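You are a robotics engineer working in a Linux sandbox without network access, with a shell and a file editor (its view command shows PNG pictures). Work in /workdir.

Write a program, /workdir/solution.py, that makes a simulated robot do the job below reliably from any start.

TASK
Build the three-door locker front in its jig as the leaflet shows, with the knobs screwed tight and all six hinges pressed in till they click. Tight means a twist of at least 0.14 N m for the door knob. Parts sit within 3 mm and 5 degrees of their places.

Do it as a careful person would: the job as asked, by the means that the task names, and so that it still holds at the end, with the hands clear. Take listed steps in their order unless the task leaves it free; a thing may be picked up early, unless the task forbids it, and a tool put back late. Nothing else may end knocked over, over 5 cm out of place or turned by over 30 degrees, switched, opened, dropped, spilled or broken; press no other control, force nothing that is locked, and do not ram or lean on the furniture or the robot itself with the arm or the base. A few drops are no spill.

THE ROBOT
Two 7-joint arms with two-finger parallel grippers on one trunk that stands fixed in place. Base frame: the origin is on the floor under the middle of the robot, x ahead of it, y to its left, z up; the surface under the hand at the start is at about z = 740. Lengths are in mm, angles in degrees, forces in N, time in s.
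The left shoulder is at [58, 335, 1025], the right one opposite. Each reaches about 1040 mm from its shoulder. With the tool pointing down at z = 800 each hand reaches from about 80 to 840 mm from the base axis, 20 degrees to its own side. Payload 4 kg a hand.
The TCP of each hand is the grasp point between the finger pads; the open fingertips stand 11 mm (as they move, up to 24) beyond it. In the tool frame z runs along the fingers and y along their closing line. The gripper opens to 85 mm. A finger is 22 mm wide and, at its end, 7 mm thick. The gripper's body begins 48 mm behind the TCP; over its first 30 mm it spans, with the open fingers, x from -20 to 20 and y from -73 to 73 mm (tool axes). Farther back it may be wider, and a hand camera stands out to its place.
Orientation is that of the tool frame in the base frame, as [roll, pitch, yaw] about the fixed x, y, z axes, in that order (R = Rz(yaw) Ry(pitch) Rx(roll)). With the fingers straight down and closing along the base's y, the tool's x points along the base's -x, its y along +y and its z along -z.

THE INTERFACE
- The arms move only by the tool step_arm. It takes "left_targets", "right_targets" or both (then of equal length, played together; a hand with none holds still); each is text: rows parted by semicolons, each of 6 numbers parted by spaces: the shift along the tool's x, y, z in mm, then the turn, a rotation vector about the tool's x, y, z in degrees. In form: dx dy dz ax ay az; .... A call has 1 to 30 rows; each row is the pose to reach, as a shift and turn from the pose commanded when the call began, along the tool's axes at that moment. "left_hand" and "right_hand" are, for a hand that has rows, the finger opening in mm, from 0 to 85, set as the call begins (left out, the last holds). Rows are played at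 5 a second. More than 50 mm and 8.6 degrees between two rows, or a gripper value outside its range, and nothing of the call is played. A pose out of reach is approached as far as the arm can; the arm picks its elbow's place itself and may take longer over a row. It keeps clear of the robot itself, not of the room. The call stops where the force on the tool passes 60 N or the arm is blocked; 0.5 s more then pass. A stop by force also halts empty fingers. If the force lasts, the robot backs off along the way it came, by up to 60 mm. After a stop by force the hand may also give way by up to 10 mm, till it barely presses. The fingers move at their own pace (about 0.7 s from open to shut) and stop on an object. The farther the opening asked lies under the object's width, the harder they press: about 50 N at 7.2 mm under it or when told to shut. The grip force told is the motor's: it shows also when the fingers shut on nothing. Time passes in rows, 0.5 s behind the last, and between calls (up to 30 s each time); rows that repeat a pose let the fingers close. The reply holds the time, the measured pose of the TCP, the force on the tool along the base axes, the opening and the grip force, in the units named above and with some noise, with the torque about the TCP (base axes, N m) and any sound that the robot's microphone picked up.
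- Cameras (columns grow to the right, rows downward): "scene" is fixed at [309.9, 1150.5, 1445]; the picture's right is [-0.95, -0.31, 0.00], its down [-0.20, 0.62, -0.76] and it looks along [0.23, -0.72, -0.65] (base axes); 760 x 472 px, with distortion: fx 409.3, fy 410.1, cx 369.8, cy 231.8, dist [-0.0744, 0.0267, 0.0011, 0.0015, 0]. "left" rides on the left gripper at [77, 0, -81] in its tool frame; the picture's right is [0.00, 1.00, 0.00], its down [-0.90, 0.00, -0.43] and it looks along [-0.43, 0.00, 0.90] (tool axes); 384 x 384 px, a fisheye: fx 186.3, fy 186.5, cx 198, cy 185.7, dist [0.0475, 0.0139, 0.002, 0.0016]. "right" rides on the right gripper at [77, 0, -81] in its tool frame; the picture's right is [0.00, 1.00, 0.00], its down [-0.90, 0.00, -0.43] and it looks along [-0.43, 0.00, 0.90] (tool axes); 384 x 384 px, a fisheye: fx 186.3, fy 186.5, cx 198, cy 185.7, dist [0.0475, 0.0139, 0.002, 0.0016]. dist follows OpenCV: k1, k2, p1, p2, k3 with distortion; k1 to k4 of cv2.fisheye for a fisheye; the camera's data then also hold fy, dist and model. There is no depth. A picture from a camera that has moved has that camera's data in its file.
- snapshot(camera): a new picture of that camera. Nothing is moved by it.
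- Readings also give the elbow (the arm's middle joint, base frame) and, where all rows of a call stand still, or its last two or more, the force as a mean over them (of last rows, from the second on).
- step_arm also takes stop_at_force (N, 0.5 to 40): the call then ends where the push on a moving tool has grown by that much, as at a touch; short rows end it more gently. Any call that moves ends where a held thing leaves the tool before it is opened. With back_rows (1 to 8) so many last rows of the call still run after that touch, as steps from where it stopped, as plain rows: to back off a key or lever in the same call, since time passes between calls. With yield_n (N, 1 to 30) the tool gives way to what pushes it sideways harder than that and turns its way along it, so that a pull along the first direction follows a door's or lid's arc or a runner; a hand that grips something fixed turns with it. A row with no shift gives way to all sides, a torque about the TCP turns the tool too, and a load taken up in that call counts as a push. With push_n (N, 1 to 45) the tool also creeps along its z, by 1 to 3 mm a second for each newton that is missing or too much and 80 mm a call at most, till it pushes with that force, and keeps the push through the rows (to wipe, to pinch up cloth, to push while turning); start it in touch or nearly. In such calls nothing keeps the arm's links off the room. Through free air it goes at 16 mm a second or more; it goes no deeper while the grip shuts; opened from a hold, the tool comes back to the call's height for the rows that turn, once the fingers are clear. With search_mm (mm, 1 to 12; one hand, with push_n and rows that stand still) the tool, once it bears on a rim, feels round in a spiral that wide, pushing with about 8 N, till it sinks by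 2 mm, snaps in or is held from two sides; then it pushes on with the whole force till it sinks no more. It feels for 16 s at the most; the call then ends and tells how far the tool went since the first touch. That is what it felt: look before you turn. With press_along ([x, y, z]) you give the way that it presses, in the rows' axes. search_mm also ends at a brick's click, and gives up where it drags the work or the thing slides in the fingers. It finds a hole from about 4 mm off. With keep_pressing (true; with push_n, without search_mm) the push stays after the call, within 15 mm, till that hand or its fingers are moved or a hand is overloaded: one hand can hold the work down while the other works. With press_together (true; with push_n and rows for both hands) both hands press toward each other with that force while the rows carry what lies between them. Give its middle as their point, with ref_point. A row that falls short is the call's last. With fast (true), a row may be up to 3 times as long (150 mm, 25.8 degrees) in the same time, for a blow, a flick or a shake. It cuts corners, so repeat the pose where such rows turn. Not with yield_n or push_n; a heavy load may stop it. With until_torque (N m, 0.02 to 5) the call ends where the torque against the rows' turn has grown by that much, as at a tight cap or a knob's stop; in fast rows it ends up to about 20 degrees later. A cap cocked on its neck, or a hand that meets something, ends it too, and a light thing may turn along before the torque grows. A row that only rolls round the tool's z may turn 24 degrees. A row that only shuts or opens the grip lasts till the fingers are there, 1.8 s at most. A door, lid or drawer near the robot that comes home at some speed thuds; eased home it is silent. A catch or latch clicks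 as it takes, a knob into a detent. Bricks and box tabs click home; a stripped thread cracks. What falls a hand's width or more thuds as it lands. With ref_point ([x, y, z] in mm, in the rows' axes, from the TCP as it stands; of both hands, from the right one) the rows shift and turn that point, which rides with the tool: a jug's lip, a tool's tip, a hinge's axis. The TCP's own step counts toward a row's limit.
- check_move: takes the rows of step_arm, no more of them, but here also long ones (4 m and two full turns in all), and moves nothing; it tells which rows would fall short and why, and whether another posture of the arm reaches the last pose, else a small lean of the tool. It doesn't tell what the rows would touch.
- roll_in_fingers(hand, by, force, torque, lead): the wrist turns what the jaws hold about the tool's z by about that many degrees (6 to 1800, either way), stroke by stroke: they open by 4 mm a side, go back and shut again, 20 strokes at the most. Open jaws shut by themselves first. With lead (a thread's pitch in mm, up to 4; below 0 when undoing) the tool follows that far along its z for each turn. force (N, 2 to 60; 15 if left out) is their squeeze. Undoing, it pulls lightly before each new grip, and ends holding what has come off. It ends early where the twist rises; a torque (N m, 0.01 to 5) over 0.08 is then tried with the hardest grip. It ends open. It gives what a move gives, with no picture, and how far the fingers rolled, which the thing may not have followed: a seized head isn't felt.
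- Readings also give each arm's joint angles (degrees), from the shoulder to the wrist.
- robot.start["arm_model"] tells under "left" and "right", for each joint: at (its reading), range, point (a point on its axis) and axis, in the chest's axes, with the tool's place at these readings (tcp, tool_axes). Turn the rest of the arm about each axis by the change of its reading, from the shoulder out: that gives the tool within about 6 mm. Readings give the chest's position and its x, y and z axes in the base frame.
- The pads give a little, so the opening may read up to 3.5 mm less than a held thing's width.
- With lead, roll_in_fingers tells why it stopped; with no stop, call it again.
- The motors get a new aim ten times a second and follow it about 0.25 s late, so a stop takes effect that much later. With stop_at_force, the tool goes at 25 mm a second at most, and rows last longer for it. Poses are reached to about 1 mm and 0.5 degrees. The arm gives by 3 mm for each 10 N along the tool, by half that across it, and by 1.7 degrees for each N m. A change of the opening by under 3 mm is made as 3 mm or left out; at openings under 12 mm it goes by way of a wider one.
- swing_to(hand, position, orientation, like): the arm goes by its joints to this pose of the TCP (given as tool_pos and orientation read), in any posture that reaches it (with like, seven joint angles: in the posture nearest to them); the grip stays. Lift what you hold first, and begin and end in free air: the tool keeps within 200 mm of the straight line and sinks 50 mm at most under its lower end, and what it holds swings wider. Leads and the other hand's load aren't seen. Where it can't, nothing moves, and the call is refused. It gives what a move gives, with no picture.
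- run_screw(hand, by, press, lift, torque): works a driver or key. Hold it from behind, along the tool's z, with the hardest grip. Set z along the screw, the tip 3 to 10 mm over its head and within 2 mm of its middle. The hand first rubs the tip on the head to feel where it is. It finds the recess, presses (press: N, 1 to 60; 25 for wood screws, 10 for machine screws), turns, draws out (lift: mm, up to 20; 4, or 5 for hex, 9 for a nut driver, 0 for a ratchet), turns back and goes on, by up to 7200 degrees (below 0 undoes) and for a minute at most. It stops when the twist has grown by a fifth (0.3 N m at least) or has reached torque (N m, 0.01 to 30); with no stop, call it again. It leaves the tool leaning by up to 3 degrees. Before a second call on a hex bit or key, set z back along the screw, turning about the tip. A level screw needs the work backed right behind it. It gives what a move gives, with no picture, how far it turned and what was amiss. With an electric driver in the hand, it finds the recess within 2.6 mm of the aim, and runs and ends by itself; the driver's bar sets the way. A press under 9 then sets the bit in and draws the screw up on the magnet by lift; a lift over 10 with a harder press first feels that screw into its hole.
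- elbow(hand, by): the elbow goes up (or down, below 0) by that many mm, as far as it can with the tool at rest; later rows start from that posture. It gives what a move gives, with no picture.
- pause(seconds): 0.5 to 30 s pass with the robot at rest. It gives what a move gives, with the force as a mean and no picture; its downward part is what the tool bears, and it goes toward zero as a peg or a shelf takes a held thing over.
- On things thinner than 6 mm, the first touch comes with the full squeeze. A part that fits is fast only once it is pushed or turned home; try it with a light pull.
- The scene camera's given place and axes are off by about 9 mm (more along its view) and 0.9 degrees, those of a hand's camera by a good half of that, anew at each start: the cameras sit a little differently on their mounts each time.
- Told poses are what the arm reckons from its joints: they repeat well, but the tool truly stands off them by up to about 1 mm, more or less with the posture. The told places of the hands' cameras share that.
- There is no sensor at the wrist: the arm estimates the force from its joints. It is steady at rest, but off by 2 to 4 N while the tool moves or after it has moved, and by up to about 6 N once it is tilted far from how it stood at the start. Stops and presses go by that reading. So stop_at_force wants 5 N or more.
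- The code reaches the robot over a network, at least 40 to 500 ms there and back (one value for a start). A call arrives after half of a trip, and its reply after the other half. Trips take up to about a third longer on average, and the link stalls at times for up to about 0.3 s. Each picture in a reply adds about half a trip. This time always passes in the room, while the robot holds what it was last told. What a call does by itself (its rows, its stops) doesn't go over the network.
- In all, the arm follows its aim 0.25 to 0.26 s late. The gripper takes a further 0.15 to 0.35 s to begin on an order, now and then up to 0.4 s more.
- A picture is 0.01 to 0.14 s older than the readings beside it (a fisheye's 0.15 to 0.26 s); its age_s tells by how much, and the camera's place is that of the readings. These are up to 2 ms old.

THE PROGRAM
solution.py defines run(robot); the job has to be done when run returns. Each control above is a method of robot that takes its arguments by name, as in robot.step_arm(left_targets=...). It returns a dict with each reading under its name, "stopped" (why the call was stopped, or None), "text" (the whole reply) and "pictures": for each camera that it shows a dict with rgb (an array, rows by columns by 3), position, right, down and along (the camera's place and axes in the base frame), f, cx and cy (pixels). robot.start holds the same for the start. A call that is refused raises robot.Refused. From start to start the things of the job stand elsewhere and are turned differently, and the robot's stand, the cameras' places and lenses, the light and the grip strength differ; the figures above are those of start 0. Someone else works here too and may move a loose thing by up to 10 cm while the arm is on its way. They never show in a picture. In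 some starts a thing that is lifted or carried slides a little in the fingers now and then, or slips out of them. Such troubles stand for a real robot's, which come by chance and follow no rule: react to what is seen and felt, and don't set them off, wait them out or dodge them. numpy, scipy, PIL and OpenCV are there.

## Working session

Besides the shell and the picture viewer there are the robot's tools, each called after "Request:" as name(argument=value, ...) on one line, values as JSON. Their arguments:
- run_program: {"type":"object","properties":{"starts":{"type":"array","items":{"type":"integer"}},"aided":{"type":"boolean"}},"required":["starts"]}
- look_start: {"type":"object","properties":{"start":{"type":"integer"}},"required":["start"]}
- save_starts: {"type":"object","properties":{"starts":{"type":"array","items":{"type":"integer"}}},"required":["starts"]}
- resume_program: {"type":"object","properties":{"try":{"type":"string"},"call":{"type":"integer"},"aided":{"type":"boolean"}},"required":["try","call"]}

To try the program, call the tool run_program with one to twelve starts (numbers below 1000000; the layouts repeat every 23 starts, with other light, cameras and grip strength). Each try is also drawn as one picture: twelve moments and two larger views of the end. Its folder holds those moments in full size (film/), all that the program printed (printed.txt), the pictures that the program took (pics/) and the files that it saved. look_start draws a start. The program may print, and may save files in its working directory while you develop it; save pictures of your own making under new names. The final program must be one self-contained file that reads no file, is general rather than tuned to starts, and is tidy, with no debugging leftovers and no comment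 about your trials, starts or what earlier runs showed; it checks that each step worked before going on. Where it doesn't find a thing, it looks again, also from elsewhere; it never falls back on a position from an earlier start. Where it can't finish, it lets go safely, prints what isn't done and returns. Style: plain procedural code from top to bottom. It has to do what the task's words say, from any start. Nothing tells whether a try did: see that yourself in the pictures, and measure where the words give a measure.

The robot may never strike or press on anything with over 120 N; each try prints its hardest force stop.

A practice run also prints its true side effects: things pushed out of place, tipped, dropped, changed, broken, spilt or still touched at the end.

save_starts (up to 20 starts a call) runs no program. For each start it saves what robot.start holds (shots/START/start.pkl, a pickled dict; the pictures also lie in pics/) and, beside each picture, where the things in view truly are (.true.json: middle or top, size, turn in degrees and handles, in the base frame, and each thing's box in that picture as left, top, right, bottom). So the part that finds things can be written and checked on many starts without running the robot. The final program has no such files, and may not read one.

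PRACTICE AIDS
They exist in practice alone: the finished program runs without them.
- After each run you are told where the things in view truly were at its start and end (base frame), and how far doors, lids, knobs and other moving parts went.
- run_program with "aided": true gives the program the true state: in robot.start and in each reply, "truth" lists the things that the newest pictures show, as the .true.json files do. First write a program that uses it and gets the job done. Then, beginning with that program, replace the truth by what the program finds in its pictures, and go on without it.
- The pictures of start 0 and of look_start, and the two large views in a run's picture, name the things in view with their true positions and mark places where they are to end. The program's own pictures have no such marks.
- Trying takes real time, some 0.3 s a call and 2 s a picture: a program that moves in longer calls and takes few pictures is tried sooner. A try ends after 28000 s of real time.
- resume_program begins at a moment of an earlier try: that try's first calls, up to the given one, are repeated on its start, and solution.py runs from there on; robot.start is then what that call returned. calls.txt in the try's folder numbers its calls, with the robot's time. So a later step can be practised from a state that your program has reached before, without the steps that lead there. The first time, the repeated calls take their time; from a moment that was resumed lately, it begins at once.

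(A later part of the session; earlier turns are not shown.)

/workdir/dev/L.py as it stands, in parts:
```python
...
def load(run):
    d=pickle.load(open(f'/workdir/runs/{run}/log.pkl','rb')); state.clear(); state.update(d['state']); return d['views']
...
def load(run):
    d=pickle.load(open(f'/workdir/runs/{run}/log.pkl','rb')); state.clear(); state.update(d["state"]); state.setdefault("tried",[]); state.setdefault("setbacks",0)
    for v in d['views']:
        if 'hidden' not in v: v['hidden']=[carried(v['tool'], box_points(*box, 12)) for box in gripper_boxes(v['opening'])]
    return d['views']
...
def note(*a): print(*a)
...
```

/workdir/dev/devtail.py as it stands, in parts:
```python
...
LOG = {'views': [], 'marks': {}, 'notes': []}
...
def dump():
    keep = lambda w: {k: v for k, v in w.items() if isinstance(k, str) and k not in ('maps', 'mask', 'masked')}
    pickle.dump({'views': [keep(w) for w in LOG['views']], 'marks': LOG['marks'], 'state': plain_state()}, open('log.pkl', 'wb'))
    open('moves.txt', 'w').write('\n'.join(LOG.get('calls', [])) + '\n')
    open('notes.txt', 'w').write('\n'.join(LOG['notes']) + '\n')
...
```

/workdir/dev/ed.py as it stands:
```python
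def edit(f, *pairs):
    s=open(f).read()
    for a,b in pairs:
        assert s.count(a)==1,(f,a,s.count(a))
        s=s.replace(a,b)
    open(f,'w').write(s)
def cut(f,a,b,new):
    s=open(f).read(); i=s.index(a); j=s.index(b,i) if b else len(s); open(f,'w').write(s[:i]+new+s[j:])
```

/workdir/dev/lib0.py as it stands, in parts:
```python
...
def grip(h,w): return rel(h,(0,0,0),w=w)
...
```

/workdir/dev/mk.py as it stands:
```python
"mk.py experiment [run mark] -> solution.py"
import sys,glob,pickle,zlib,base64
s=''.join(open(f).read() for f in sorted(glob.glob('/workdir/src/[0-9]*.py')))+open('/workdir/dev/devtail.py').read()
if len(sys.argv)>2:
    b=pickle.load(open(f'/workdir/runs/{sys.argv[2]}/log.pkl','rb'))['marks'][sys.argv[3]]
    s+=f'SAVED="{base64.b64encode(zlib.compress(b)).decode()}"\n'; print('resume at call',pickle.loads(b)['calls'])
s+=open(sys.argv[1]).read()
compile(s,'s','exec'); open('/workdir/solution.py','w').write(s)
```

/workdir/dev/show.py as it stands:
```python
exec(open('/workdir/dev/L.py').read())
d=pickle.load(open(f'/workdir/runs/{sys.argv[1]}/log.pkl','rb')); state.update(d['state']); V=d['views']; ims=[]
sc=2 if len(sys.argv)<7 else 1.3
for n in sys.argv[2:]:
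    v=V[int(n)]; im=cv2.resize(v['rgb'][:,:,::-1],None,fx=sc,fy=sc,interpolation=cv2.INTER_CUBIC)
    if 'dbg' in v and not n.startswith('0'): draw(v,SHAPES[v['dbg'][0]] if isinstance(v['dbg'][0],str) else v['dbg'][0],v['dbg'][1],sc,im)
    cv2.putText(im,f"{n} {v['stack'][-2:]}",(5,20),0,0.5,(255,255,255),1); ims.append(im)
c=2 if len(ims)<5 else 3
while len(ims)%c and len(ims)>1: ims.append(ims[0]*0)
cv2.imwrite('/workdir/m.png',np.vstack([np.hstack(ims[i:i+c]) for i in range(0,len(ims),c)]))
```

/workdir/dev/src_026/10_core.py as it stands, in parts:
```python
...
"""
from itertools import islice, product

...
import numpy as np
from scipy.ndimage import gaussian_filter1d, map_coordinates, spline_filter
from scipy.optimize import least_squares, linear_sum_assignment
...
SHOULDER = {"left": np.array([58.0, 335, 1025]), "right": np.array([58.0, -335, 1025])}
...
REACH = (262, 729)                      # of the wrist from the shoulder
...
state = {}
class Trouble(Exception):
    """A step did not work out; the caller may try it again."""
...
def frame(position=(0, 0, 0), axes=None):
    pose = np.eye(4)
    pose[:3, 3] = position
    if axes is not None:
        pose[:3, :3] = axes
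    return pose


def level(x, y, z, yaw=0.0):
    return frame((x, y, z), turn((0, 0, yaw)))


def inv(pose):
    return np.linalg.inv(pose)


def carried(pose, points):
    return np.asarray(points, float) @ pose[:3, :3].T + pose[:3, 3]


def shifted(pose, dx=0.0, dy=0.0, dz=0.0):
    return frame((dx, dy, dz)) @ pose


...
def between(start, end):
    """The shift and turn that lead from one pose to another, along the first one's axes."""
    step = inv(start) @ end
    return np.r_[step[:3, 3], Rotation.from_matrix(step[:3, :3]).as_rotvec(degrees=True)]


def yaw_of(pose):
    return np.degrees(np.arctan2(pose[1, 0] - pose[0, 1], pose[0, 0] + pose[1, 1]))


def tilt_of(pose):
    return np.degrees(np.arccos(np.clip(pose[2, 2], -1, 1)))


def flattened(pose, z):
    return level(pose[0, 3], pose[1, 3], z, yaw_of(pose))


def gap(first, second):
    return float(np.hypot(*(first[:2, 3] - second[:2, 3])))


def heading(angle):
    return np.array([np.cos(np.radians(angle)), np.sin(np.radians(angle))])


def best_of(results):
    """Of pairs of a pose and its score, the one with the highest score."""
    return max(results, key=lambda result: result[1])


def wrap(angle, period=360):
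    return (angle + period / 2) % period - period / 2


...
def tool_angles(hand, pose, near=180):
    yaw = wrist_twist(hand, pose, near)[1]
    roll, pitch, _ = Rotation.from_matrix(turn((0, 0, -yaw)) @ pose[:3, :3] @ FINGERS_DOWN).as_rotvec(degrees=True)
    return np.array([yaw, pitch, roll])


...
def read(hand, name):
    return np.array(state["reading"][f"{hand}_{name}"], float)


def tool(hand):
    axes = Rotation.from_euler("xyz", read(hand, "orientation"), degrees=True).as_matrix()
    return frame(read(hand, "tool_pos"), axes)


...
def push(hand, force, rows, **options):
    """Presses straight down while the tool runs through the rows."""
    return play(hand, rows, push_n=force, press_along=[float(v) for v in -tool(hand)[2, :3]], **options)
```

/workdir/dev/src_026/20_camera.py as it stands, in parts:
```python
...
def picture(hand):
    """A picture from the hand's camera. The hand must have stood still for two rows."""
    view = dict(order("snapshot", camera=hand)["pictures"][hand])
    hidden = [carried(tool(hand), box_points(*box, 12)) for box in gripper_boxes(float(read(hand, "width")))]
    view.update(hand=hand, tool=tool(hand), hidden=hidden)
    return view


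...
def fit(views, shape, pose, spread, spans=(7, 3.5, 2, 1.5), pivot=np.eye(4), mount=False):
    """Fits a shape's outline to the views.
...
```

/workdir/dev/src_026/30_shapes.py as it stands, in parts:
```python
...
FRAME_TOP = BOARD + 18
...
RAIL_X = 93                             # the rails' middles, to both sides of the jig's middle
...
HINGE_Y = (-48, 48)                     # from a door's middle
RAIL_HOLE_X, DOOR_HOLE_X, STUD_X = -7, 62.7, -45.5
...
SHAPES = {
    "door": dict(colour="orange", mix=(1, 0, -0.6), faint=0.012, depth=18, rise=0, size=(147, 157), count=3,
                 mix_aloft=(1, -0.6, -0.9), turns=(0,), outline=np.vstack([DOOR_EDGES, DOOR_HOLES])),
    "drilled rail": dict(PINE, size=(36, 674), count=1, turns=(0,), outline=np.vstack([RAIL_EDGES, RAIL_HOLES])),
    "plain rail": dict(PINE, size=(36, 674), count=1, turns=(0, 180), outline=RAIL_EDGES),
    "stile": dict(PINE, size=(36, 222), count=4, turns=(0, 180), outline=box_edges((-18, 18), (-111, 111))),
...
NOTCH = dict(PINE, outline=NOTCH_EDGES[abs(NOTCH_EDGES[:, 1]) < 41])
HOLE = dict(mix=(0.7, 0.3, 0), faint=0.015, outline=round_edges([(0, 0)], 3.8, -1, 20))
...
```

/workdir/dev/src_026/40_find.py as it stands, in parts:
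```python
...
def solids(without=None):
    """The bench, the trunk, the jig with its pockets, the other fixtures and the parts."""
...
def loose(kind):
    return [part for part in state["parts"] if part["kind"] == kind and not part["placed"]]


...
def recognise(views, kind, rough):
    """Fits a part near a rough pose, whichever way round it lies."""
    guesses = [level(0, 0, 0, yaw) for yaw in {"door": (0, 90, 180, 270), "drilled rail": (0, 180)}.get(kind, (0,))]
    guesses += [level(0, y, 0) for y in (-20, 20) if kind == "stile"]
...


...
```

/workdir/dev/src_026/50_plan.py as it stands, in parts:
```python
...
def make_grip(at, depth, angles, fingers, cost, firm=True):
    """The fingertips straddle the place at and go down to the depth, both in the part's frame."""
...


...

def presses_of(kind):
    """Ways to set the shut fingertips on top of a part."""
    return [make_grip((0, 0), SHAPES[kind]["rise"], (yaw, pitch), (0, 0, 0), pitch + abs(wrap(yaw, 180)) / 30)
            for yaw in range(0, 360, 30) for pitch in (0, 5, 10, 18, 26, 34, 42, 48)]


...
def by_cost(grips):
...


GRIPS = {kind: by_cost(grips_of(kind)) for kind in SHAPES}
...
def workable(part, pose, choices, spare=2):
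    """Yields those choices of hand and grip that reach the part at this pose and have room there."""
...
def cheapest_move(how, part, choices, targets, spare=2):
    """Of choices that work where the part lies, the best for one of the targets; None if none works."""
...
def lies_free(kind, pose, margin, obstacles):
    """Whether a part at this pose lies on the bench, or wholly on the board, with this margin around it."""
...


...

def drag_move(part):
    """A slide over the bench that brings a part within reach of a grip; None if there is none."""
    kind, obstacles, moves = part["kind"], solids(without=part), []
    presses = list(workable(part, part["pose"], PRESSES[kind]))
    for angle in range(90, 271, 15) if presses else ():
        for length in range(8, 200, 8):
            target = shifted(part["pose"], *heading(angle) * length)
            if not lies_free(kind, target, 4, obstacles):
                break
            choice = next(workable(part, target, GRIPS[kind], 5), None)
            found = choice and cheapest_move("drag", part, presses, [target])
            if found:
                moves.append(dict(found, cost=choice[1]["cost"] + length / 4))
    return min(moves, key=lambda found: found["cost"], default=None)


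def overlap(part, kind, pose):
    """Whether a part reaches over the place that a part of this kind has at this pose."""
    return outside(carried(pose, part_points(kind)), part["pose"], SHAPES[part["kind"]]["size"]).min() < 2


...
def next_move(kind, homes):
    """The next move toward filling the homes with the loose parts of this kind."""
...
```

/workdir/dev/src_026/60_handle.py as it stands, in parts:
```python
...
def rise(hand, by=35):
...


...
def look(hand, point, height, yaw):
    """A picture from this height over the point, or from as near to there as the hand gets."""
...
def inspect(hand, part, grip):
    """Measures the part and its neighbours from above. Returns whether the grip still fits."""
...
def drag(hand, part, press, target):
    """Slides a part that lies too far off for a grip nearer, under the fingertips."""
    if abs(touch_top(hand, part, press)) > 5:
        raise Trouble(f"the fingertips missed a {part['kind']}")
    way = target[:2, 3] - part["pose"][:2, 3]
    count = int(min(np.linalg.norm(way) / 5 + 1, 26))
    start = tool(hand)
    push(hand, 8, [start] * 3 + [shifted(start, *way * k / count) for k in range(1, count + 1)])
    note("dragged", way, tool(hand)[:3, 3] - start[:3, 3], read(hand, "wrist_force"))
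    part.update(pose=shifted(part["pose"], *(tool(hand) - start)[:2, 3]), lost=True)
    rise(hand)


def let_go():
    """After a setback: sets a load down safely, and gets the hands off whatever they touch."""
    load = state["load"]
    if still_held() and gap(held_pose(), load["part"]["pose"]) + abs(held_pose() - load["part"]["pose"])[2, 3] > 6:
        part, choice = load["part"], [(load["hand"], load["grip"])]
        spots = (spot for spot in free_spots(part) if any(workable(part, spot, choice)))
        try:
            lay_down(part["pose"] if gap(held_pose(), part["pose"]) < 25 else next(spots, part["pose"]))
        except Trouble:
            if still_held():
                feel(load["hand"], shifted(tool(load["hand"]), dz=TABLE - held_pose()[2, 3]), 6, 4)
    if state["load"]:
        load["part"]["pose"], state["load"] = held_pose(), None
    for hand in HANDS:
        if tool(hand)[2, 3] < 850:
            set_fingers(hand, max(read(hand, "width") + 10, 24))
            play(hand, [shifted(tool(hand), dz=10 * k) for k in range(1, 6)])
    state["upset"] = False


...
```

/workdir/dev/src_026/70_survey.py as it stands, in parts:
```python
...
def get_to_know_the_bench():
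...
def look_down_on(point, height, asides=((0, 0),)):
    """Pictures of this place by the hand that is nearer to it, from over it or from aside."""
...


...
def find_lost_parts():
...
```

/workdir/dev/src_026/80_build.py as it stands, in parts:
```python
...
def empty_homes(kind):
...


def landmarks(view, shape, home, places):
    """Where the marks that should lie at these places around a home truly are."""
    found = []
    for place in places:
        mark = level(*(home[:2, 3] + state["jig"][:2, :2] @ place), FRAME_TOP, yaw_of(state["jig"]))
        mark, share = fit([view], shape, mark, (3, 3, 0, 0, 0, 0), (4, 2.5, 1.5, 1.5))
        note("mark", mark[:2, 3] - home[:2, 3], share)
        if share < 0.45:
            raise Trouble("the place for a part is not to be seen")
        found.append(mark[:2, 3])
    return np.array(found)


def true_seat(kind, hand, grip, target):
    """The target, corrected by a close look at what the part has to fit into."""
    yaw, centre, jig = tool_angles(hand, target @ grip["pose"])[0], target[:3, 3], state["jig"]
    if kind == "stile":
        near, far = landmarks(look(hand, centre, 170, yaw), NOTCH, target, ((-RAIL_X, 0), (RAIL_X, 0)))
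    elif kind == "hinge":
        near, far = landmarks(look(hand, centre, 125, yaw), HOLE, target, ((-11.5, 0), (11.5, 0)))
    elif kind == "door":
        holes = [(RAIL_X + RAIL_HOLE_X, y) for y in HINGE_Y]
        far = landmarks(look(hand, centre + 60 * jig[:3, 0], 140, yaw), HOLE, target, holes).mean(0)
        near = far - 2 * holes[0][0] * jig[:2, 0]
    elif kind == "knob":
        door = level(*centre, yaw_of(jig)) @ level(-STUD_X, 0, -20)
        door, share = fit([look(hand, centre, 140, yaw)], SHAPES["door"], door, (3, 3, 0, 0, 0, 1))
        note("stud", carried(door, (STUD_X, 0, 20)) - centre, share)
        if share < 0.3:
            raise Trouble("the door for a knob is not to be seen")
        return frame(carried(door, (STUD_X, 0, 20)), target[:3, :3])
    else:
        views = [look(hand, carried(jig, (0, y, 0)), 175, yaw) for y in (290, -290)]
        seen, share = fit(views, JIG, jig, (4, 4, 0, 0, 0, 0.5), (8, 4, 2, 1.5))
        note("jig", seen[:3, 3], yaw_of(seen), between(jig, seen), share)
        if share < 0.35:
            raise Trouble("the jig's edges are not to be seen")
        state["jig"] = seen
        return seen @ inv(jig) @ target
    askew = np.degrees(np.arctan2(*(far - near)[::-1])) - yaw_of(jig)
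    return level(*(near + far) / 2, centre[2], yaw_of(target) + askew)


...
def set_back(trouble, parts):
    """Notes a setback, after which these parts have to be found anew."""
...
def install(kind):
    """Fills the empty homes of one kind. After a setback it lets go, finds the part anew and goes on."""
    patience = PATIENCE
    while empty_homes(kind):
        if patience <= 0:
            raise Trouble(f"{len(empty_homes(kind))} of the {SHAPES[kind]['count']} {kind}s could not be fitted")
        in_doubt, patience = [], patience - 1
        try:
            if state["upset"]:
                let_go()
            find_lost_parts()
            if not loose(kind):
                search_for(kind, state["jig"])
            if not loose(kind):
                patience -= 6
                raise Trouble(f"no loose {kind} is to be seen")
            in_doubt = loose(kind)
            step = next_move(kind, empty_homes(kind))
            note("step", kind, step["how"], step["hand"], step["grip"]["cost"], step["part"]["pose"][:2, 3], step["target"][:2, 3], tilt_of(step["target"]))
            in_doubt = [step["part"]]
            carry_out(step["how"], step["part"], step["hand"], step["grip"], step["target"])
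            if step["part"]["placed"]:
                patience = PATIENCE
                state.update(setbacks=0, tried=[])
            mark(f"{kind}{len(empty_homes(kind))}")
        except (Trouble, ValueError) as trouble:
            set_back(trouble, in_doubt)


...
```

```bash
cd /workdir/src; cat > /tmp/e.py <<'E'
exec(open('/workdir/dev/ed.py').read())
edit('10_core.py',("from scipy.ndimage","from scipy.linalg import expm, logm\nfrom scipy.ndimage"))
edit('50_plan.py',
('''def presses_of(kind):
    """Ways to set the shut fingertips on top of a part."""
    return [make_grip((0, 0), SHAPES[kind]["rise"], (yaw, pitch), (0, 0, 0), pitch + abs(wrap(yaw, 180)) / 30)
''','''def presses_of(kind, y=0):
    """Ways to set the shut fingertips on top of a part, this far along it."""
    return [make_grip((0, y), SHAPES[kind]["rise"], (yaw, pitch), (0, 0, 0), pitch + abs(wrap(yaw, 180)) / 30)
'''))
cut('50_plan.py','def drag_move','def overlap','''def slides(part):
    """Yields ways over the bench, straight or swung about a stile's end: where to press, the poses and a cost."""
    pose, is_stile = part["pose"], part["kind"] == "stile"
    for angle in range(90, 271, 15):
        across = abs(heading(angle) @ pose[:2, 0])
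        yield 0, [shifted(pose, *heading(angle) * length) for length in range(8, 200, 8)], 40 * across * is_stile
    for end, side in product((-1, 1), (-1, 1)) if is_stile else ():
        pivot = level(0, -111 * end, 0)
        yield 85 * end, [pose @ pivot @ level(0, 0, 0, side * angle) @ inv(pivot) for angle in range(3, 76, 3)], 0


def shortfall(kind, pose):
    """How far the part at this pose lies beyond the reach of its nearest grip."""
    return min(np.linalg.norm(carried(pose, grip["wrist"]) - SHOULDER[hand]) for hand, grip in GRIPS[kind]) - REACH[1]


def drag_move(part):
    """A slide that brings a part within reach of a grip, or at least nearer to that; None if there is none."""
    kind, obstacles, moves = part["kind"], solids(without=part), []
    presses = {y: list(workable(part, part["pose"], by_cost(presses_of(kind, y)))) for y in {way[0] for way in slides(part)}}
    beyond = shortfall(kind, part["pose"])
    for y, targets, cost in slides(part):
        for steps, target in enumerate(takewhile(lambda pose: presses[y] and lies_free(kind, pose, 4, obstacles), targets)):
            choice, left = next(workable(part, target, GRIPS[kind], 8), None), shortfall(kind, target)
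            found = (choice or -10 < left < beyond - 15) and cheapest_move("drag", part, presses[y], [target])
            if found:
                moves.append(dict(found, cost=cost + 2 * steps + (choice[1]["cost"] if choice else 300 + left)))
    return min(moves, key=lambda found: found["cost"], default=None)


''')
edit('10_core.py',("import islice, product","import islice, product, takewhile"))
cut('60_handle.py','    way = target[:2, 3] - part','def let_go','''    start, way = tool(hand), target @ inv(part["pose"])
    count = int(min(gap(start, way @ start) / 5 + 1, 26))
    push(hand, DRAG_FORCE[0], [start] * 3 + [expm(logm(way).real * k / count) @ start for k in range(1, count + 1)])
    note("dragged", (way @ start - start)[:3, 3], tool(hand)[:3, 3] - start[:3, 3], read(hand, "wrist_force"))
    part.update(pose=flattened(tool(hand) @ inv(start) @ part["pose"], target[2, 3]), lost=True)
    rise(hand)


DRAG_FORCE = [15]


''')
cut('80_build.py','def landmarks','    elif kind == "knob":','''def landmarks(hand, yaw, height, shape, home, places):
    """Where the marks that should lie at these places around a home truly are."""
    marks = [level(*(home[:2, 3] + state["jig"][:2, :2] @ place), FRAME_TOP, yaw_of(state["jig"])) for place in places]
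    view, found = look(hand, np.mean(marks, 0)[:3, 3], height, yaw), []
    for mark in marks:
        seen, share = fit([view], shape, mark, (3, 3, 0, 0, 0, 0), (4, 2.5, 1.5, 1.5))
        if share < 0.45:
            seen, share = fit([look(hand, mark[:3, 3], height, yaw)], shape, mark, (3, 3, 0, 0, 0, 0), (6, 4, 2.5, 1.5))
        note("mark", seen[:2, 3] - home[:2, 3], share)
        if share < 0.45:
            raise Trouble("the place for a part is not to be seen")
        found.append(seen[:2, 3])
    return np.array(found)


def true_seat(kind, hand, grip, target):
    """The target, corrected by a close look at what the part has to fit into."""
    yaw, centre, jig = tool_angles(hand, target @ grip["pose"])[0], target[:3, 3], state["jig"]
    if kind == "stile":
        near, far = landmarks(hand, yaw, 170, NOTCH, target, ((-RAIL_X, 0), (RAIL_X, 0)))
    elif kind == "hinge":
        near, far = landmarks(hand, yaw, 129, HOLE, target, ((-11.5, 0), (11.5, 0)))
    elif kind == "door":
        holes = [(RAIL_X + RAIL_HOLE_X, y) for y in HINGE_Y]
        far = landmarks(hand, yaw, 140, HOLE, target, holes).mean(0)
        near = far - 2 * holes[0][0] * jig[:2, 0]
''')
E
python3 /tmp/e.py; cd ..; grep -h "mark \[" runs/026_*/notes.txt | awk '{print $NF}' | sort -n | head -20 | tr '\n' ' '
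```

```text
0.57 0.58 0.58 0.58 0.58 0.59 0.60 0.60 0.60 0.61 0.61 0.61 0.61 0.61 0.79 0.80 0.83 0.86 0.86 0.86 
```

```bash
cd /workdir/src; cat > /tmp/e.py <<'E'
exec(open('/workdir/dev/ed.py').read())
edit('80_build.py',
('''    """Fills the empty homes of one kind. After a setback it lets go, finds the part anew and goes on."""''',
'''    """Fills the empty homes of one kind.

    After a setback it lets go, finds the part anew and goes on; after a further one, with another grip.
    """'''),
("        in_doubt, patience = [], patience - 1\n","        in_doubt, grips, patience = [], [], patience - 1\n"),
('''            in_doubt = [step["part"]]\n''','''            in_doubt, grips = [step["part"]], [step["part"]["pose"] @ step["grip"]["pose"]]\n'''),
('''            set_back(trouble, in_doubt)\n''','''            state["tried"] += grips if state["setbacks"] else []\n            set_back(trouble, in_doubt)\n'''))
E
python3 /tmp/e.py; cd ..; cat > dev/t21.py <<'E'
exec(open('/workdir/dev/L.py').read())
import time
note=lambda *a:None
V=load('026_start232')
part=loose('stile')[0]
def chain():
    o=''
    for k in range(6):
        t=time.time()
        try: m=next_move('stile',empty_homes('stile'))
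        except Trouble: o+=' FAIL'; break
        o+=f" | {m['how']} {m['hand'][0]} c{m['grip']['cost']:.0f} y{m['grip']['pose'][1,3]:.0f} -> {m['target'][:2,3].round()} {yaw_of(m['target']):.0f} ({time.time()-t:.0f}s)"
        m['part']['pose']=m['target']
        if m['how']=='fit': break
    print(o)
chain()
part['pose']=level(889,758,758,-13); chain()
E
python3 dev/t21.py; ls dev/stock*.pkl
```

```text
 | drag l c26 y-85 -> [749. 753.] 4 (3s) | relay l c35 y-75 -> [403. 561.] 0 (1s) | fit l c0 y0 -> [600. 604.] -90 (0s)
 | drag l c35 y-92 -> [847. 778.] -37 (4s) | relay l c20 y-15 -> [403. 561.] 0 (1s) | fit l c0 y0 -> [600. 604.] -90 (0s)
dev/stock0.pkl
dev/stock1.pkl
dev/stock10.pkl
dev/stock11.pkl
dev/stock2.pkl
dev/stock3.pkl
dev/stock4.pkl
dev/stock5.pkl
dev/stock6.pkl
dev/stock7.pkl
dev/stock8.pkl
dev/stock9.pkl
```

```bash
cd /workdir; cat dev/full.py; cat > dev/x_drag.py <<'E'
QUIET=True
def run(robot):
    state.update(robot=robot, reading=robot.start, load=None, heard="", setbacks=0, tried=[], upset=False)
    try:
        get_to_know_the_bench()
        rng=np.random.default_rng(int(read('left','tool_pos')[0]*10)); n=0
        for rnd in range(9):
            opts=[]
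            for part in loose('stile'):
                obstacles=solids(without=part)
                if tilt_of(part['pose'])>1: continue
                for y,targets,cost in slides(part):
                    targets=targets[:6]
                    if not all(lies_free('stile',t,4,obstacles) for t in targets): continue
                    p0,p1=carried(part['pose'],(0,y,0)),carried(targets[-1],(0,y,0))
                    d=(p1-p0)/np.linalg.norm(p1-p0)
                    if abs(d@part['pose'][:3,0])<0.85: continue
                    pr=[c for c in workable(part,part['pose'],by_cost(presses_of('stile',y))) if c[1]['cost']>=34 and (part['pose']@c[1]['pose'])[:3,2]@d<-0.3]
                    m=pr and cheapest_move('drag',part,pr,[targets[-1]])
                    if m: opts.append((rng.random()+0.5*(y!=0)*(rnd%2)+p0[0]/300,y,m))
            if not opts: break
            _,y,m=max(opts,key=lambda o:o[0]); part=m['part']; DRAG_FORCE[0]=(8,15,22)[(rnd+int(read('left','tool_pos')[0]*0))%3]
            try:
                inspect(m['hand'],part,m['grip']); before=part['pose'].copy(); t0=None
                drag(m['hand'],part,m['grip'],m['target']); fell=LOG['notes'][-1]
                v=picture(m['hand']) if False else look_down_on(part['pose'][:3,3],200)[0]
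                pose,share=best_of(recognise([v],'stile',g) for g in (part['pose'],before,frame((before[:3,3]+part['pose'][:3,3])/2,before[:3,:3])))
                part.update(pose=pose,lost=False)
                print(f"F{DRAG_FORCE[0]} y{y} c{m['grip']['cost']:.0f} want",between(before,m['target'])[[0,1,5]].round(),'got',between(before,pose)[[0,1,5]].round(),round(share,2),'dz',fell.split(']')[2].split()[-1])
                if share<0.6: part['lost']=True; find_lost_parts()
            except Trouble as t:
                print('trouble',t); let_go()
    except Exception:
        print(traceback.format_exc())
    finally:
        dump()
E
python3 dev/mk.py dev/x_drag.py
```

```text
QUIET = True
_run = run
def run(robot):
    try: _run(robot)
    finally: dump()
```

Request:
run_program(starts=[2,7,8,10,13,18])

```text
start 2: the program ran to its end; ended at 162 s after 83 calls; force stops 0; side effects: none; picture: runs/027_start2/film.png
truly, at the start (base frame, mm): plain rail middle [366.0, 325.0, 749.0], turned -90.0 degrees; drilled rail middle [436.0, 331.0, 749.0], turned -88.0 degrees; stile middle [890.0, 757.0, 749.0], turned -13.0 degrees; stile middle [764.0, 468.0, 749.0], turned 4.0 degrees; stile middle [753.0, 194.0, 749.0], turned 4.0 degrees; stile middle [815.0, -112.0, 749.0], turned -174.0 degrees; locker door middle [430.0, 788.0, 777.0], turned -88.0 degrees; locker door middle [620.0, 788.0, 777.0], turned -93.0 degrees; locker door middle [590.0, -168.0, 777.0], turned -88.0 degrees; door knob middle [746.0, -82.0, 753.0], turned -105.0 degrees; door knob middle [723.0, -167.0, 753.0], turned -94.0 degrees; door knob middle [717.0, -273.0, 753.0], turned -101.0 degrees; knock-in hinge middle [375.0, -106.0, 755.0], turned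 -90.0 degrees; knock-in hinge middle [375.0, -168.0, 755.0], turned -90.0 degrees; knock-in hinge middle [375.0, -230.0, 755.0], turned -90.0 degrees; knock-in hinge middle [449.0, -106.0, 755.0], turned -90.0 degrees
truly, at the end (base frame, mm): plain rail middle [366.0, 325.0, 749.0], turned -90.0 degrees; drilled rail middle [436.0, 331.0, 749.0], turned -88.0 degrees; stile middle [767.0, 770.0, 749.0], turned -13.0 degrees; stile middle [764.0, 468.0, 749.0], turned 4.0 degrees; stile middle [753.0, 194.0, 749.0], turned 4.0 degrees; stile middle [788.0, -108.0, 749.0], turned 164.0 degrees; locker door middle [430.0, 788.0, 777.0], turned -88.0 degrees; locker door middle [620.0, 788.0, 777.0], turned -93.0 degrees; locker door middle [590.0, -168.0, 777.0], turned -88.0 degrees; door knob middle [746.0, -82.0, 753.0], turned -105.0 degrees; door knob middle [723.0, -167.0, 753.0], turned -94.0 degrees; door knob middle [717.0, -273.0, 753.0], turned -101.0 degrees; knock-in hinge middle [375.0, -106.0, 755.0], turned -90.0 degrees; knock-in hinge middle [375.0, -168.0, 755.0], turned -90.0 degrees; knock-in hinge middle [375.0, -230.0, 755.0], turned -90.0 degrees; knock-in hinge middle [449.0, -106.0, 755.0], turned -90.0 degrees
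F8 y0 c43 want [-43. -25.   0.] got [-41. -25.  -7.] 0.97 dz -0.3
F15 y85 c49 want [-34.  -6.  18.] got [-36.  -9.  15.] 0.97 dz -2.2
F22 y0 c35 want [-43.  20.  -0.] got [-42.  19.  -8.] 0.91 dz 0.1
F8 y-85 c34 want [-34.   6. -18.] got [-26.   7. -21.] 0.98 dz -2.8

start 7: the program ran to its end; ended at 164 s after 74 calls; force stops 0; side effects: none; picture: runs/027_start7/film.png
truly, at the start (base frame, mm): plain rail middle [358.0, 260.0, 749.0], turned -90.0 degrees; drilled rail middle [438.0, 273.0, 749.0], turned 92.0 degrees; stile middle [816.0, 641.0, 749.0], turned 21.0 degrees; stile middle [753.0, 399.0, 749.0], turned -179.0 degrees; stile middle [747.0, 60.0, 749.0], turned 0.0 degrees; stile middle [838.0, -189.0, 749.0], turned 35.0 degrees; locker door middle [430.0, 738.0, 777.0], turned -88.0 degrees; locker door middle [620.0, 738.0, 777.0], turned -93.0 degrees; locker door middle [590.0, -218.0, 777.0], turned -88.0 degrees; door knob middle [707.0, -148.0, 753.0], turned -89.0 degrees; door knob middle [719.0, -213.0, 753.0], turned -92.0 degrees; door knob middle [710.0, -310.0, 753.0], turned -66.0 degrees; knock-in hinge middle [375.0, -156.0, 755.0], turned -90.0 degrees; knock-in hinge middle [375.0, -218.0, 755.0], turned -90.0 degrees; knock-in hinge middle [375.0, -280.0, 755.0], turned -90.0 degrees; knock-in hinge middle [449.0, -156.0, 755.0], turned -90.0 degrees
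truly, at the end (base frame, mm): plain rail middle [358.0, 260.0, 749.0], turned -90.0 degrees; drilled rail middle [438.0, 273.0, 749.0], turned 92.0 degrees; stile middle [754.0, 645.0, 749.0], turned 0.0 degrees; stile middle [753.0, 399.0, 749.0], turned -179.0 degrees; stile middle [747.0, 60.0, 749.0], turned 0.0 degrees; stile middle [803.0, -202.0, 749.0], turned 19.0 degrees; locker door middle [430.0, 738.0, 777.0], turned -88.0 degrees; locker door middle [620.0, 738.0, 777.0], turned -93.0 degrees; locker door middle [590.0, -218.0, 777.0], turned -88.0 degrees; door knob middle [707.0, -148.0, 753.0], turned -89.0 degrees; door knob middle [719.0, -213.0, 753.0], turned -92.0 degrees; door knob middle [710.0, -310.0, 753.0], turned -66.0 degrees; knock-in hinge middle [375.0, -156.0, 755.0], turned -90.0 degrees; knock-in hinge middle [375.0, -218.0, 755.0], turned -90.0 degrees; knock-in hinge middle [375.0, -280.0, 755.0], turned -90.0 degrees; knock-in hinge middle [449.0, -156.0, 755.0], turned -90.0 degrees
F8 y0 c34 want [-48.   6.  -0.] got [-25.   2.  -9.] 0.98 dz -8.5
F15 y-85 c34 want [-34.   6. -18.] got [-37.   6. -16.] 0.98 dz -0.5
F22 y0 c34 want [-43.  22.  -0.] got [-34.  23. -12.] 0.98 dz -0.2

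start 8: the program ran to its end; ended at 139 s after 72 calls; force stops 0; side effects: none; picture: runs/027_start8/film.png
truly, at the start (base frame, mm): plain rail middle [302.0, 331.0, 749.0], turned 87.0 degrees; drilled rail middle [398.0, 309.0, 749.0], turned -90.0 degrees; stile middle [792.0, 738.0, 749.0], turned 19.0 degrees; stile middle [705.0, 454.0, 749.0], turned 6.0 degrees; stile middle [726.0, 210.0, 749.0], turned -3.0 degrees; stile middle [773.0, -134.0, 749.0], turned 29.0 degrees; locker door middle [380.0, 788.0, 777.0], turned -88.0 degrees; locker door middle [570.0, 788.0, 777.0], turned -93.0 degrees; locker door middle [540.0, -168.0, 777.0], turned -88.0 degrees; door knob middle [660.0, -85.0, 753.0], turned 72.0 degrees; door knob middle [656.0, -157.0, 753.0], turned -144.0 degrees; door knob middle [669.0, -274.0, 753.0], turned -113.0 degrees; knock-in hinge middle [325.0, -106.0, 755.0], turned -90.0 degrees; knock-in hinge middle [325.0, -168.0, 755.0], turned -90.0 degrees; knock-in hinge middle [325.0, -230.0, 755.0], turned -90.0 degrees; knock-in hinge middle [399.0, -106.0, 755.0], turned -90.0 degrees
truly, at the end (base frame, mm): plain rail middle [302.0, 331.0, 749.0], turned 87.0 degrees; drilled rail middle [398.0, 309.0, 749.0], turned -90.0 degrees; stile middle [753.0, 737.0, 749.0], turned 5.0 degrees; stile middle [705.0, 454.0, 749.0], turned 6.0 degrees; stile middle [726.0, 210.0, 749.0], turned -3.0 degrees; stile middle [740.0, -147.0, 749.0], turned 11.0 degrees; locker door middle [380.0, 788.0, 777.0], turned -88.0 degrees; locker door middle [570.0, 788.0, 777.0], turned -93.0 degrees; locker door middle [540.0, -168.0, 777.0], turned -88.0 degrees; door knob middle [660.0, -85.0, 753.0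], turned 72.0 degrees; door knob middle [656.0, -157.0, 753.0], turned -144.0 degrees; door knob middle [669.0, -274.0, 753.0], turned -113.0 degrees; knock-in hinge middle [325.0, -106.0, 755.0], turned -90.0 degrees; knock-in hinge middle [325.0, -168.0, 755.0], turned -90.0 degrees; knock-in hinge middle [325.0, -230.0, 755.0], turned -90.0 degrees; knock-in hinge middle [399.0, -106.0, 755.0], turned -90.0 degrees
F8 y-85 c35 want [-34.   6. -18.] got [-35.   4. -18.] 0.98 dz -1.7
F15 y-85 c34 want [-35.   6. -18.] got [-35.   3. -14.] 0.62 dz -3.2

start 10: the program ran to its end; ended at 161 s after 82 calls; force stops 0; side effects: none; picture: runs/027_start10/film.png
truly, at the start (base frame, mm): plain rail middle [364.0, 312.0, 749.0], turned -89.0 degrees; drilled rail middle [448.0, 310.0, 749.0], turned -90.0 degrees; stile middle [882.0, 662.0, 749.0], turned -90.0 degrees; stile middle [750.0, 430.0, 749.0], turned 3.0 degrees; stile middle [791.0, 147.0, 749.0], turned 2.0 degrees; stile middle [881.0, -114.0, 749.0], turned -171.0 degrees; locker door middle [430.0, 788.0, 777.0], turned -88.0 degrees; locker door middle [620.0, 788.0, 777.0], turned -93.0 degrees; locker door middle [590.0, -168.0, 777.0], turned -88.0 degrees; door knob middle [597.0, -56.0, 753.0], turned -88.0 degrees; door knob middle [738.0, -61.0, 753.0], turned -71.0 degrees; door knob middle [727.0, -158.0, 753.0], turned -102.0 degrees; knock-in hinge middle [375.0, -106.0, 755.0], turned -90.0 degrees; knock-in hinge middle [375.0, -168.0, 755.0], turned -90.0 degrees; knock-in hinge middle [375.0, -230.0, 755.0], turned -90.0 degrees; knock-in hinge middle [449.0, -106.0, 755.0], turned -90.0 degrees
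truly, at the end (base frame, mm): plain rail middle [364.0, 312.0, 749.0], turned -89.0 degrees; drilled rail middle [448.0, 310.0, 749.0], turned -90.0 degrees; stile middle [875.0, 626.0, 749.0], turned -105.0 degrees; stile middle [750.0, 430.0, 749.0], turned 3.0 degrees; stile middle [791.0, 147.0, 749.0], turned 2.0 degrees; stile middle [813.0, -129.0, 749.0], turned 175.0 degrees; locker door middle [430.0, 788.0, 777.0], turned -88.0 degrees; locker door middle [620.0, 788.0, 777.0], turned -93.0 degrees; locker door middle [590.0, -168.0, 777.0], turned -88.0 degrees; door knob middle [597.0, -56.0, 753.0], turned -88.0 degrees; door knob middle [738.0, -61.0, 753.0], turned -71.0 degrees; door knob middle [727.0, -158.0, 753.0], turned -102.0 degrees; knock-in hinge middle [375.0, -106.0, 755.0], turned -90.0 degrees; knock-in hinge middle [375.0, -168.0, 755.0], turned -90.0 degrees; knock-in hinge middle [375.0, -230.0, 755.0], turned -90.0 degrees; knock-in hinge middle [449.0, -106.0, 755.0], turned -90.0 degrees
F8 y85 c50 want [ 34.  -7. -18.] got [ 37.  -8. -16.] 0.97 dz 0.
F15 y0 c34 want [-44. -17.   0.] got [-29. -15.  -2.] 0.98 dz 0.6
F22 y-85 c34 want [-34.   5. -18.] got [-25.  17. -20.] 0.26 dz -3.1

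start 13: the program ran to its end; ended at 165 s after 92 calls; force stops 0; side effects: none; picture: runs/027_start13/film.png
truly, at the start (base frame, mm): plain rail middle [364.0, 281.0, 749.0], turned -89.0 degrees; drilled rail middle [432.0, 277.0, 749.0], turned -89.0 degrees; stile middle [820.0, 697.0, 749.0], turned -156.0 degrees; stile middle [772.0, 441.0, 749.0], turned -10.0 degrees; stile middle [766.0, 175.0, 749.0], turned -3.0 degrees; stile middle [815.0, -262.0, 749.0], turned 172.0 degrees; locker door middle [430.0, 738.0, 777.0], turned -88.0 degrees; locker door middle [620.0, 738.0, 777.0], turned -93.0 degrees; locker door middle [590.0, -218.0, 777.0], turned -88.0 degrees; door knob middle [840.0, -62.0, 753.0], turned 179.0 degrees; door knob middle [728.0, -156.0, 753.0], turned -90.0 degrees; door knob middle [670.0, -335.0, 753.0], turned -85.0 degrees; knock-in hinge middle [375.0, -156.0, 755.0], turned -90.0 degrees; knock-in hinge middle [375.0, -218.0, 755.0], turned -90.0 degrees; knock-in hinge middle [375.0, -280.0, 755.0], turned -90.0 degrees; knock-in hinge middle [449.0, -156.0, 755.0], turned -90.0 degrees
truly, at the end (base frame, mm): plain rail middle [364.0, 281.0, 749.0], turned -89.0 degrees; drilled rail middle [432.0, 277.0, 749.0], turned -89.0 degrees; stile middle [796.0, 678.0, 749.0], turned -137.0 degrees; stile middle [772.0, 441.0, 749.0], turned -10.0 degrees; stile middle [766.0, 175.0, 749.0], turned -3.0 degrees; stile middle [778.0, -247.0, 749.0], turned 157.0 degrees; locker door middle [430.0, 738.0, 777.0], turned -88.0 degrees; locker door middle [620.0, 738.0, 777.0], turned -93.0 degrees; locker door middle [590.0, -218.0, 777.0], turned -88.0 degrees; door knob middle [840.0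, -62.0, 753.0], turned 179.0 degrees; door knob middle [728.0, -156.0, 753.0], turned -90.0 degrees; door knob middle [670.0, -335.0, 753.0], turned -85.0 degrees; knock-in hinge middle [375.0, -156.0, 755.0], turned -90.0 degrees; knock-in hinge middle [375.0, -218.0, 755.0], turned -90.0 degrees; knock-in hinge middle [375.0, -280.0, 755.0], turned -90.0 degrees; knock-in hinge middle [449.0, -156.0, 755.0], turned -90.0 degrees
Setback: the right camera could not be calibrated.
F8 y85 c34 want [-34.  -6.  18.] got [-28.  -9.  19.] 0.98 dz -2.8
F15 y-85 c34 want [-35.   7. -18.] got [-39.   9. -15.] 0.98 dz -2.8

start 18: the program ran to its end; ended at 174 s after 90 calls; force stops 0; side effects: none; picture: runs/027_start18/film.png
truly, at the start (base frame, mm): plain rail middle [300.0, 299.0, 749.0], turned -88.0 degrees; drilled rail middle [396.0, 241.0, 749.0], turned -90.0 degrees; stile middle [855.0, 659.0, 749.0], turned 18.0 degrees; stile middle [749.0, 379.0, 749.0], turned -6.0 degrees; stile middle [724.0, 107.0, 749.0], turned 2.0 degrees; stile middle [729.0, -210.0, 749.0], turned -175.0 degrees; locker door middle [380.0, 738.0, 777.0], turned -88.0 degrees; locker door middle [570.0, 738.0, 777.0], turned -93.0 degrees; locker door middle [540.0, -218.0, 777.0], turned -88.0 degrees; door knob middle [661.0, -154.0, 753.0], turned -76.0 degrees; door knob middle [651.0, -208.0, 753.0], turned -89.0 degrees; door knob middle [662.0, -271.0, 753.0], turned -156.0 degrees; knock-in hinge middle [325.0, -156.0, 755.0], turned -90.0 degrees; knock-in hinge middle [325.0, -218.0, 755.0], turned -90.0 degrees; knock-in hinge middle [325.0, -280.0, 755.0], turned -90.0 degrees; knock-in hinge middle [399.0, -156.0, 755.0], turned -90.0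 degrees
truly, at the end (base frame, mm): plain rail middle [300.0, 299.0, 749.0], turned -88.0 degrees; drilled rail middle [396.0, 241.0, 749.0], turned -90.0 degrees; stile middle [712.0, 649.0, 749.0], turned 17.0 degrees; stile middle [749.0, 379.0, 749.0], turned -6.0 degrees; stile middle [724.0, 107.0, 749.0], turned 2.0 degrees; stile middle [729.0, -210.0, 749.0], turned -175.0 degrees; locker door middle [380.0, 738.0, 777.0], turned -88.0 degrees; locker door middle [570.0, 738.0, 777.0], turned -93.0 degrees; locker door middle [540.0, -218.0, 777.0], turned -88.0 degrees; door knob middle [661.0, -154.0, 753.0], turned -76.0 degrees; door knob middle [651.0, -208.0, 753.0], turned -89.0 degrees; door knob middle [662.0, -271.0, 753.0], turned -156.0 degrees; knock-in hinge middle [325.0, -156.0, 755.0], turned -90.0 degrees; knock-in hinge middle [325.0, -218.0, 755.0], turned -90.0 degrees; knock-in hinge middle [325.0, -280.0, 755.0], turned -90.0 degrees; knock-in hinge middle [399.0, -156.0, 755.0], turned -90.0 degrees
F8 y-85 c34 want [-35.   5. -18.] got [-29.   6. -21.] 0.98 dz -2.6
F15 y85 c34 want [-34.  -5.  18.] got [-36. -10.  15.] 0.98 dz -1.4
F22 y-85 c34 want [-35.   5. -18.] got [-29. -12. -16.] 0.33 dz -3.2
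F8 y85 c34 want [-34.  -6.  18.] got [-37.  -4.  17.] 0.98 dz -2.5
```

```bash
cd /workdir/src; cat > /tmp/e.py <<'E'
exec(open('/workdir/dev/ed.py').read())
edit('60_handle.py',("DRAG_FORCE = [15]\n\n\n",""),("DRAG_FORCE[0]","14"),
('"""Slides a part that lies too far off for a grip nearer, under the fingertips."""','"""Slides or swings a part that lies too far off for a grip nearer, under the fingertips."""'))
E
python3 /tmp/e.py; cd ..; grep calibrate runs/027_start13/notes.txt; grep -h calibrate runs/02[2-7]*/notes.txt | awk '{print $6}' | sort -n | head -20 | tr '\n' ' '; python3 dev/show.py 027_start13 0 1 2 3 4 5 6 7 8
```

```text
[22 t35 v8] calibrate right 0.57 [-2.69 -5.12  8.52 -0.6   0.72  0.48]
[22 t35 v8] calibrate right 0.39 [19.42 -8.53  7.29 -3.73 -2.75 -4.01]
[41 t61 v17] calibrate right 0.94 [ 7.85  5.21  8.31 -0.36  0.23  0.19]
[65 t97 v28] calibrate left 1.00 [ 1.46 -0.36 -1.99 -0.09 -0.12 -0.11]
0.37 0.38 0.39 0.53 0.57 0.79 0.89 0.94 0.96 0.97 0.99 0.99 0.99 0.99 0.99 0.99 0.99 1.00 1.00 1.00 
```

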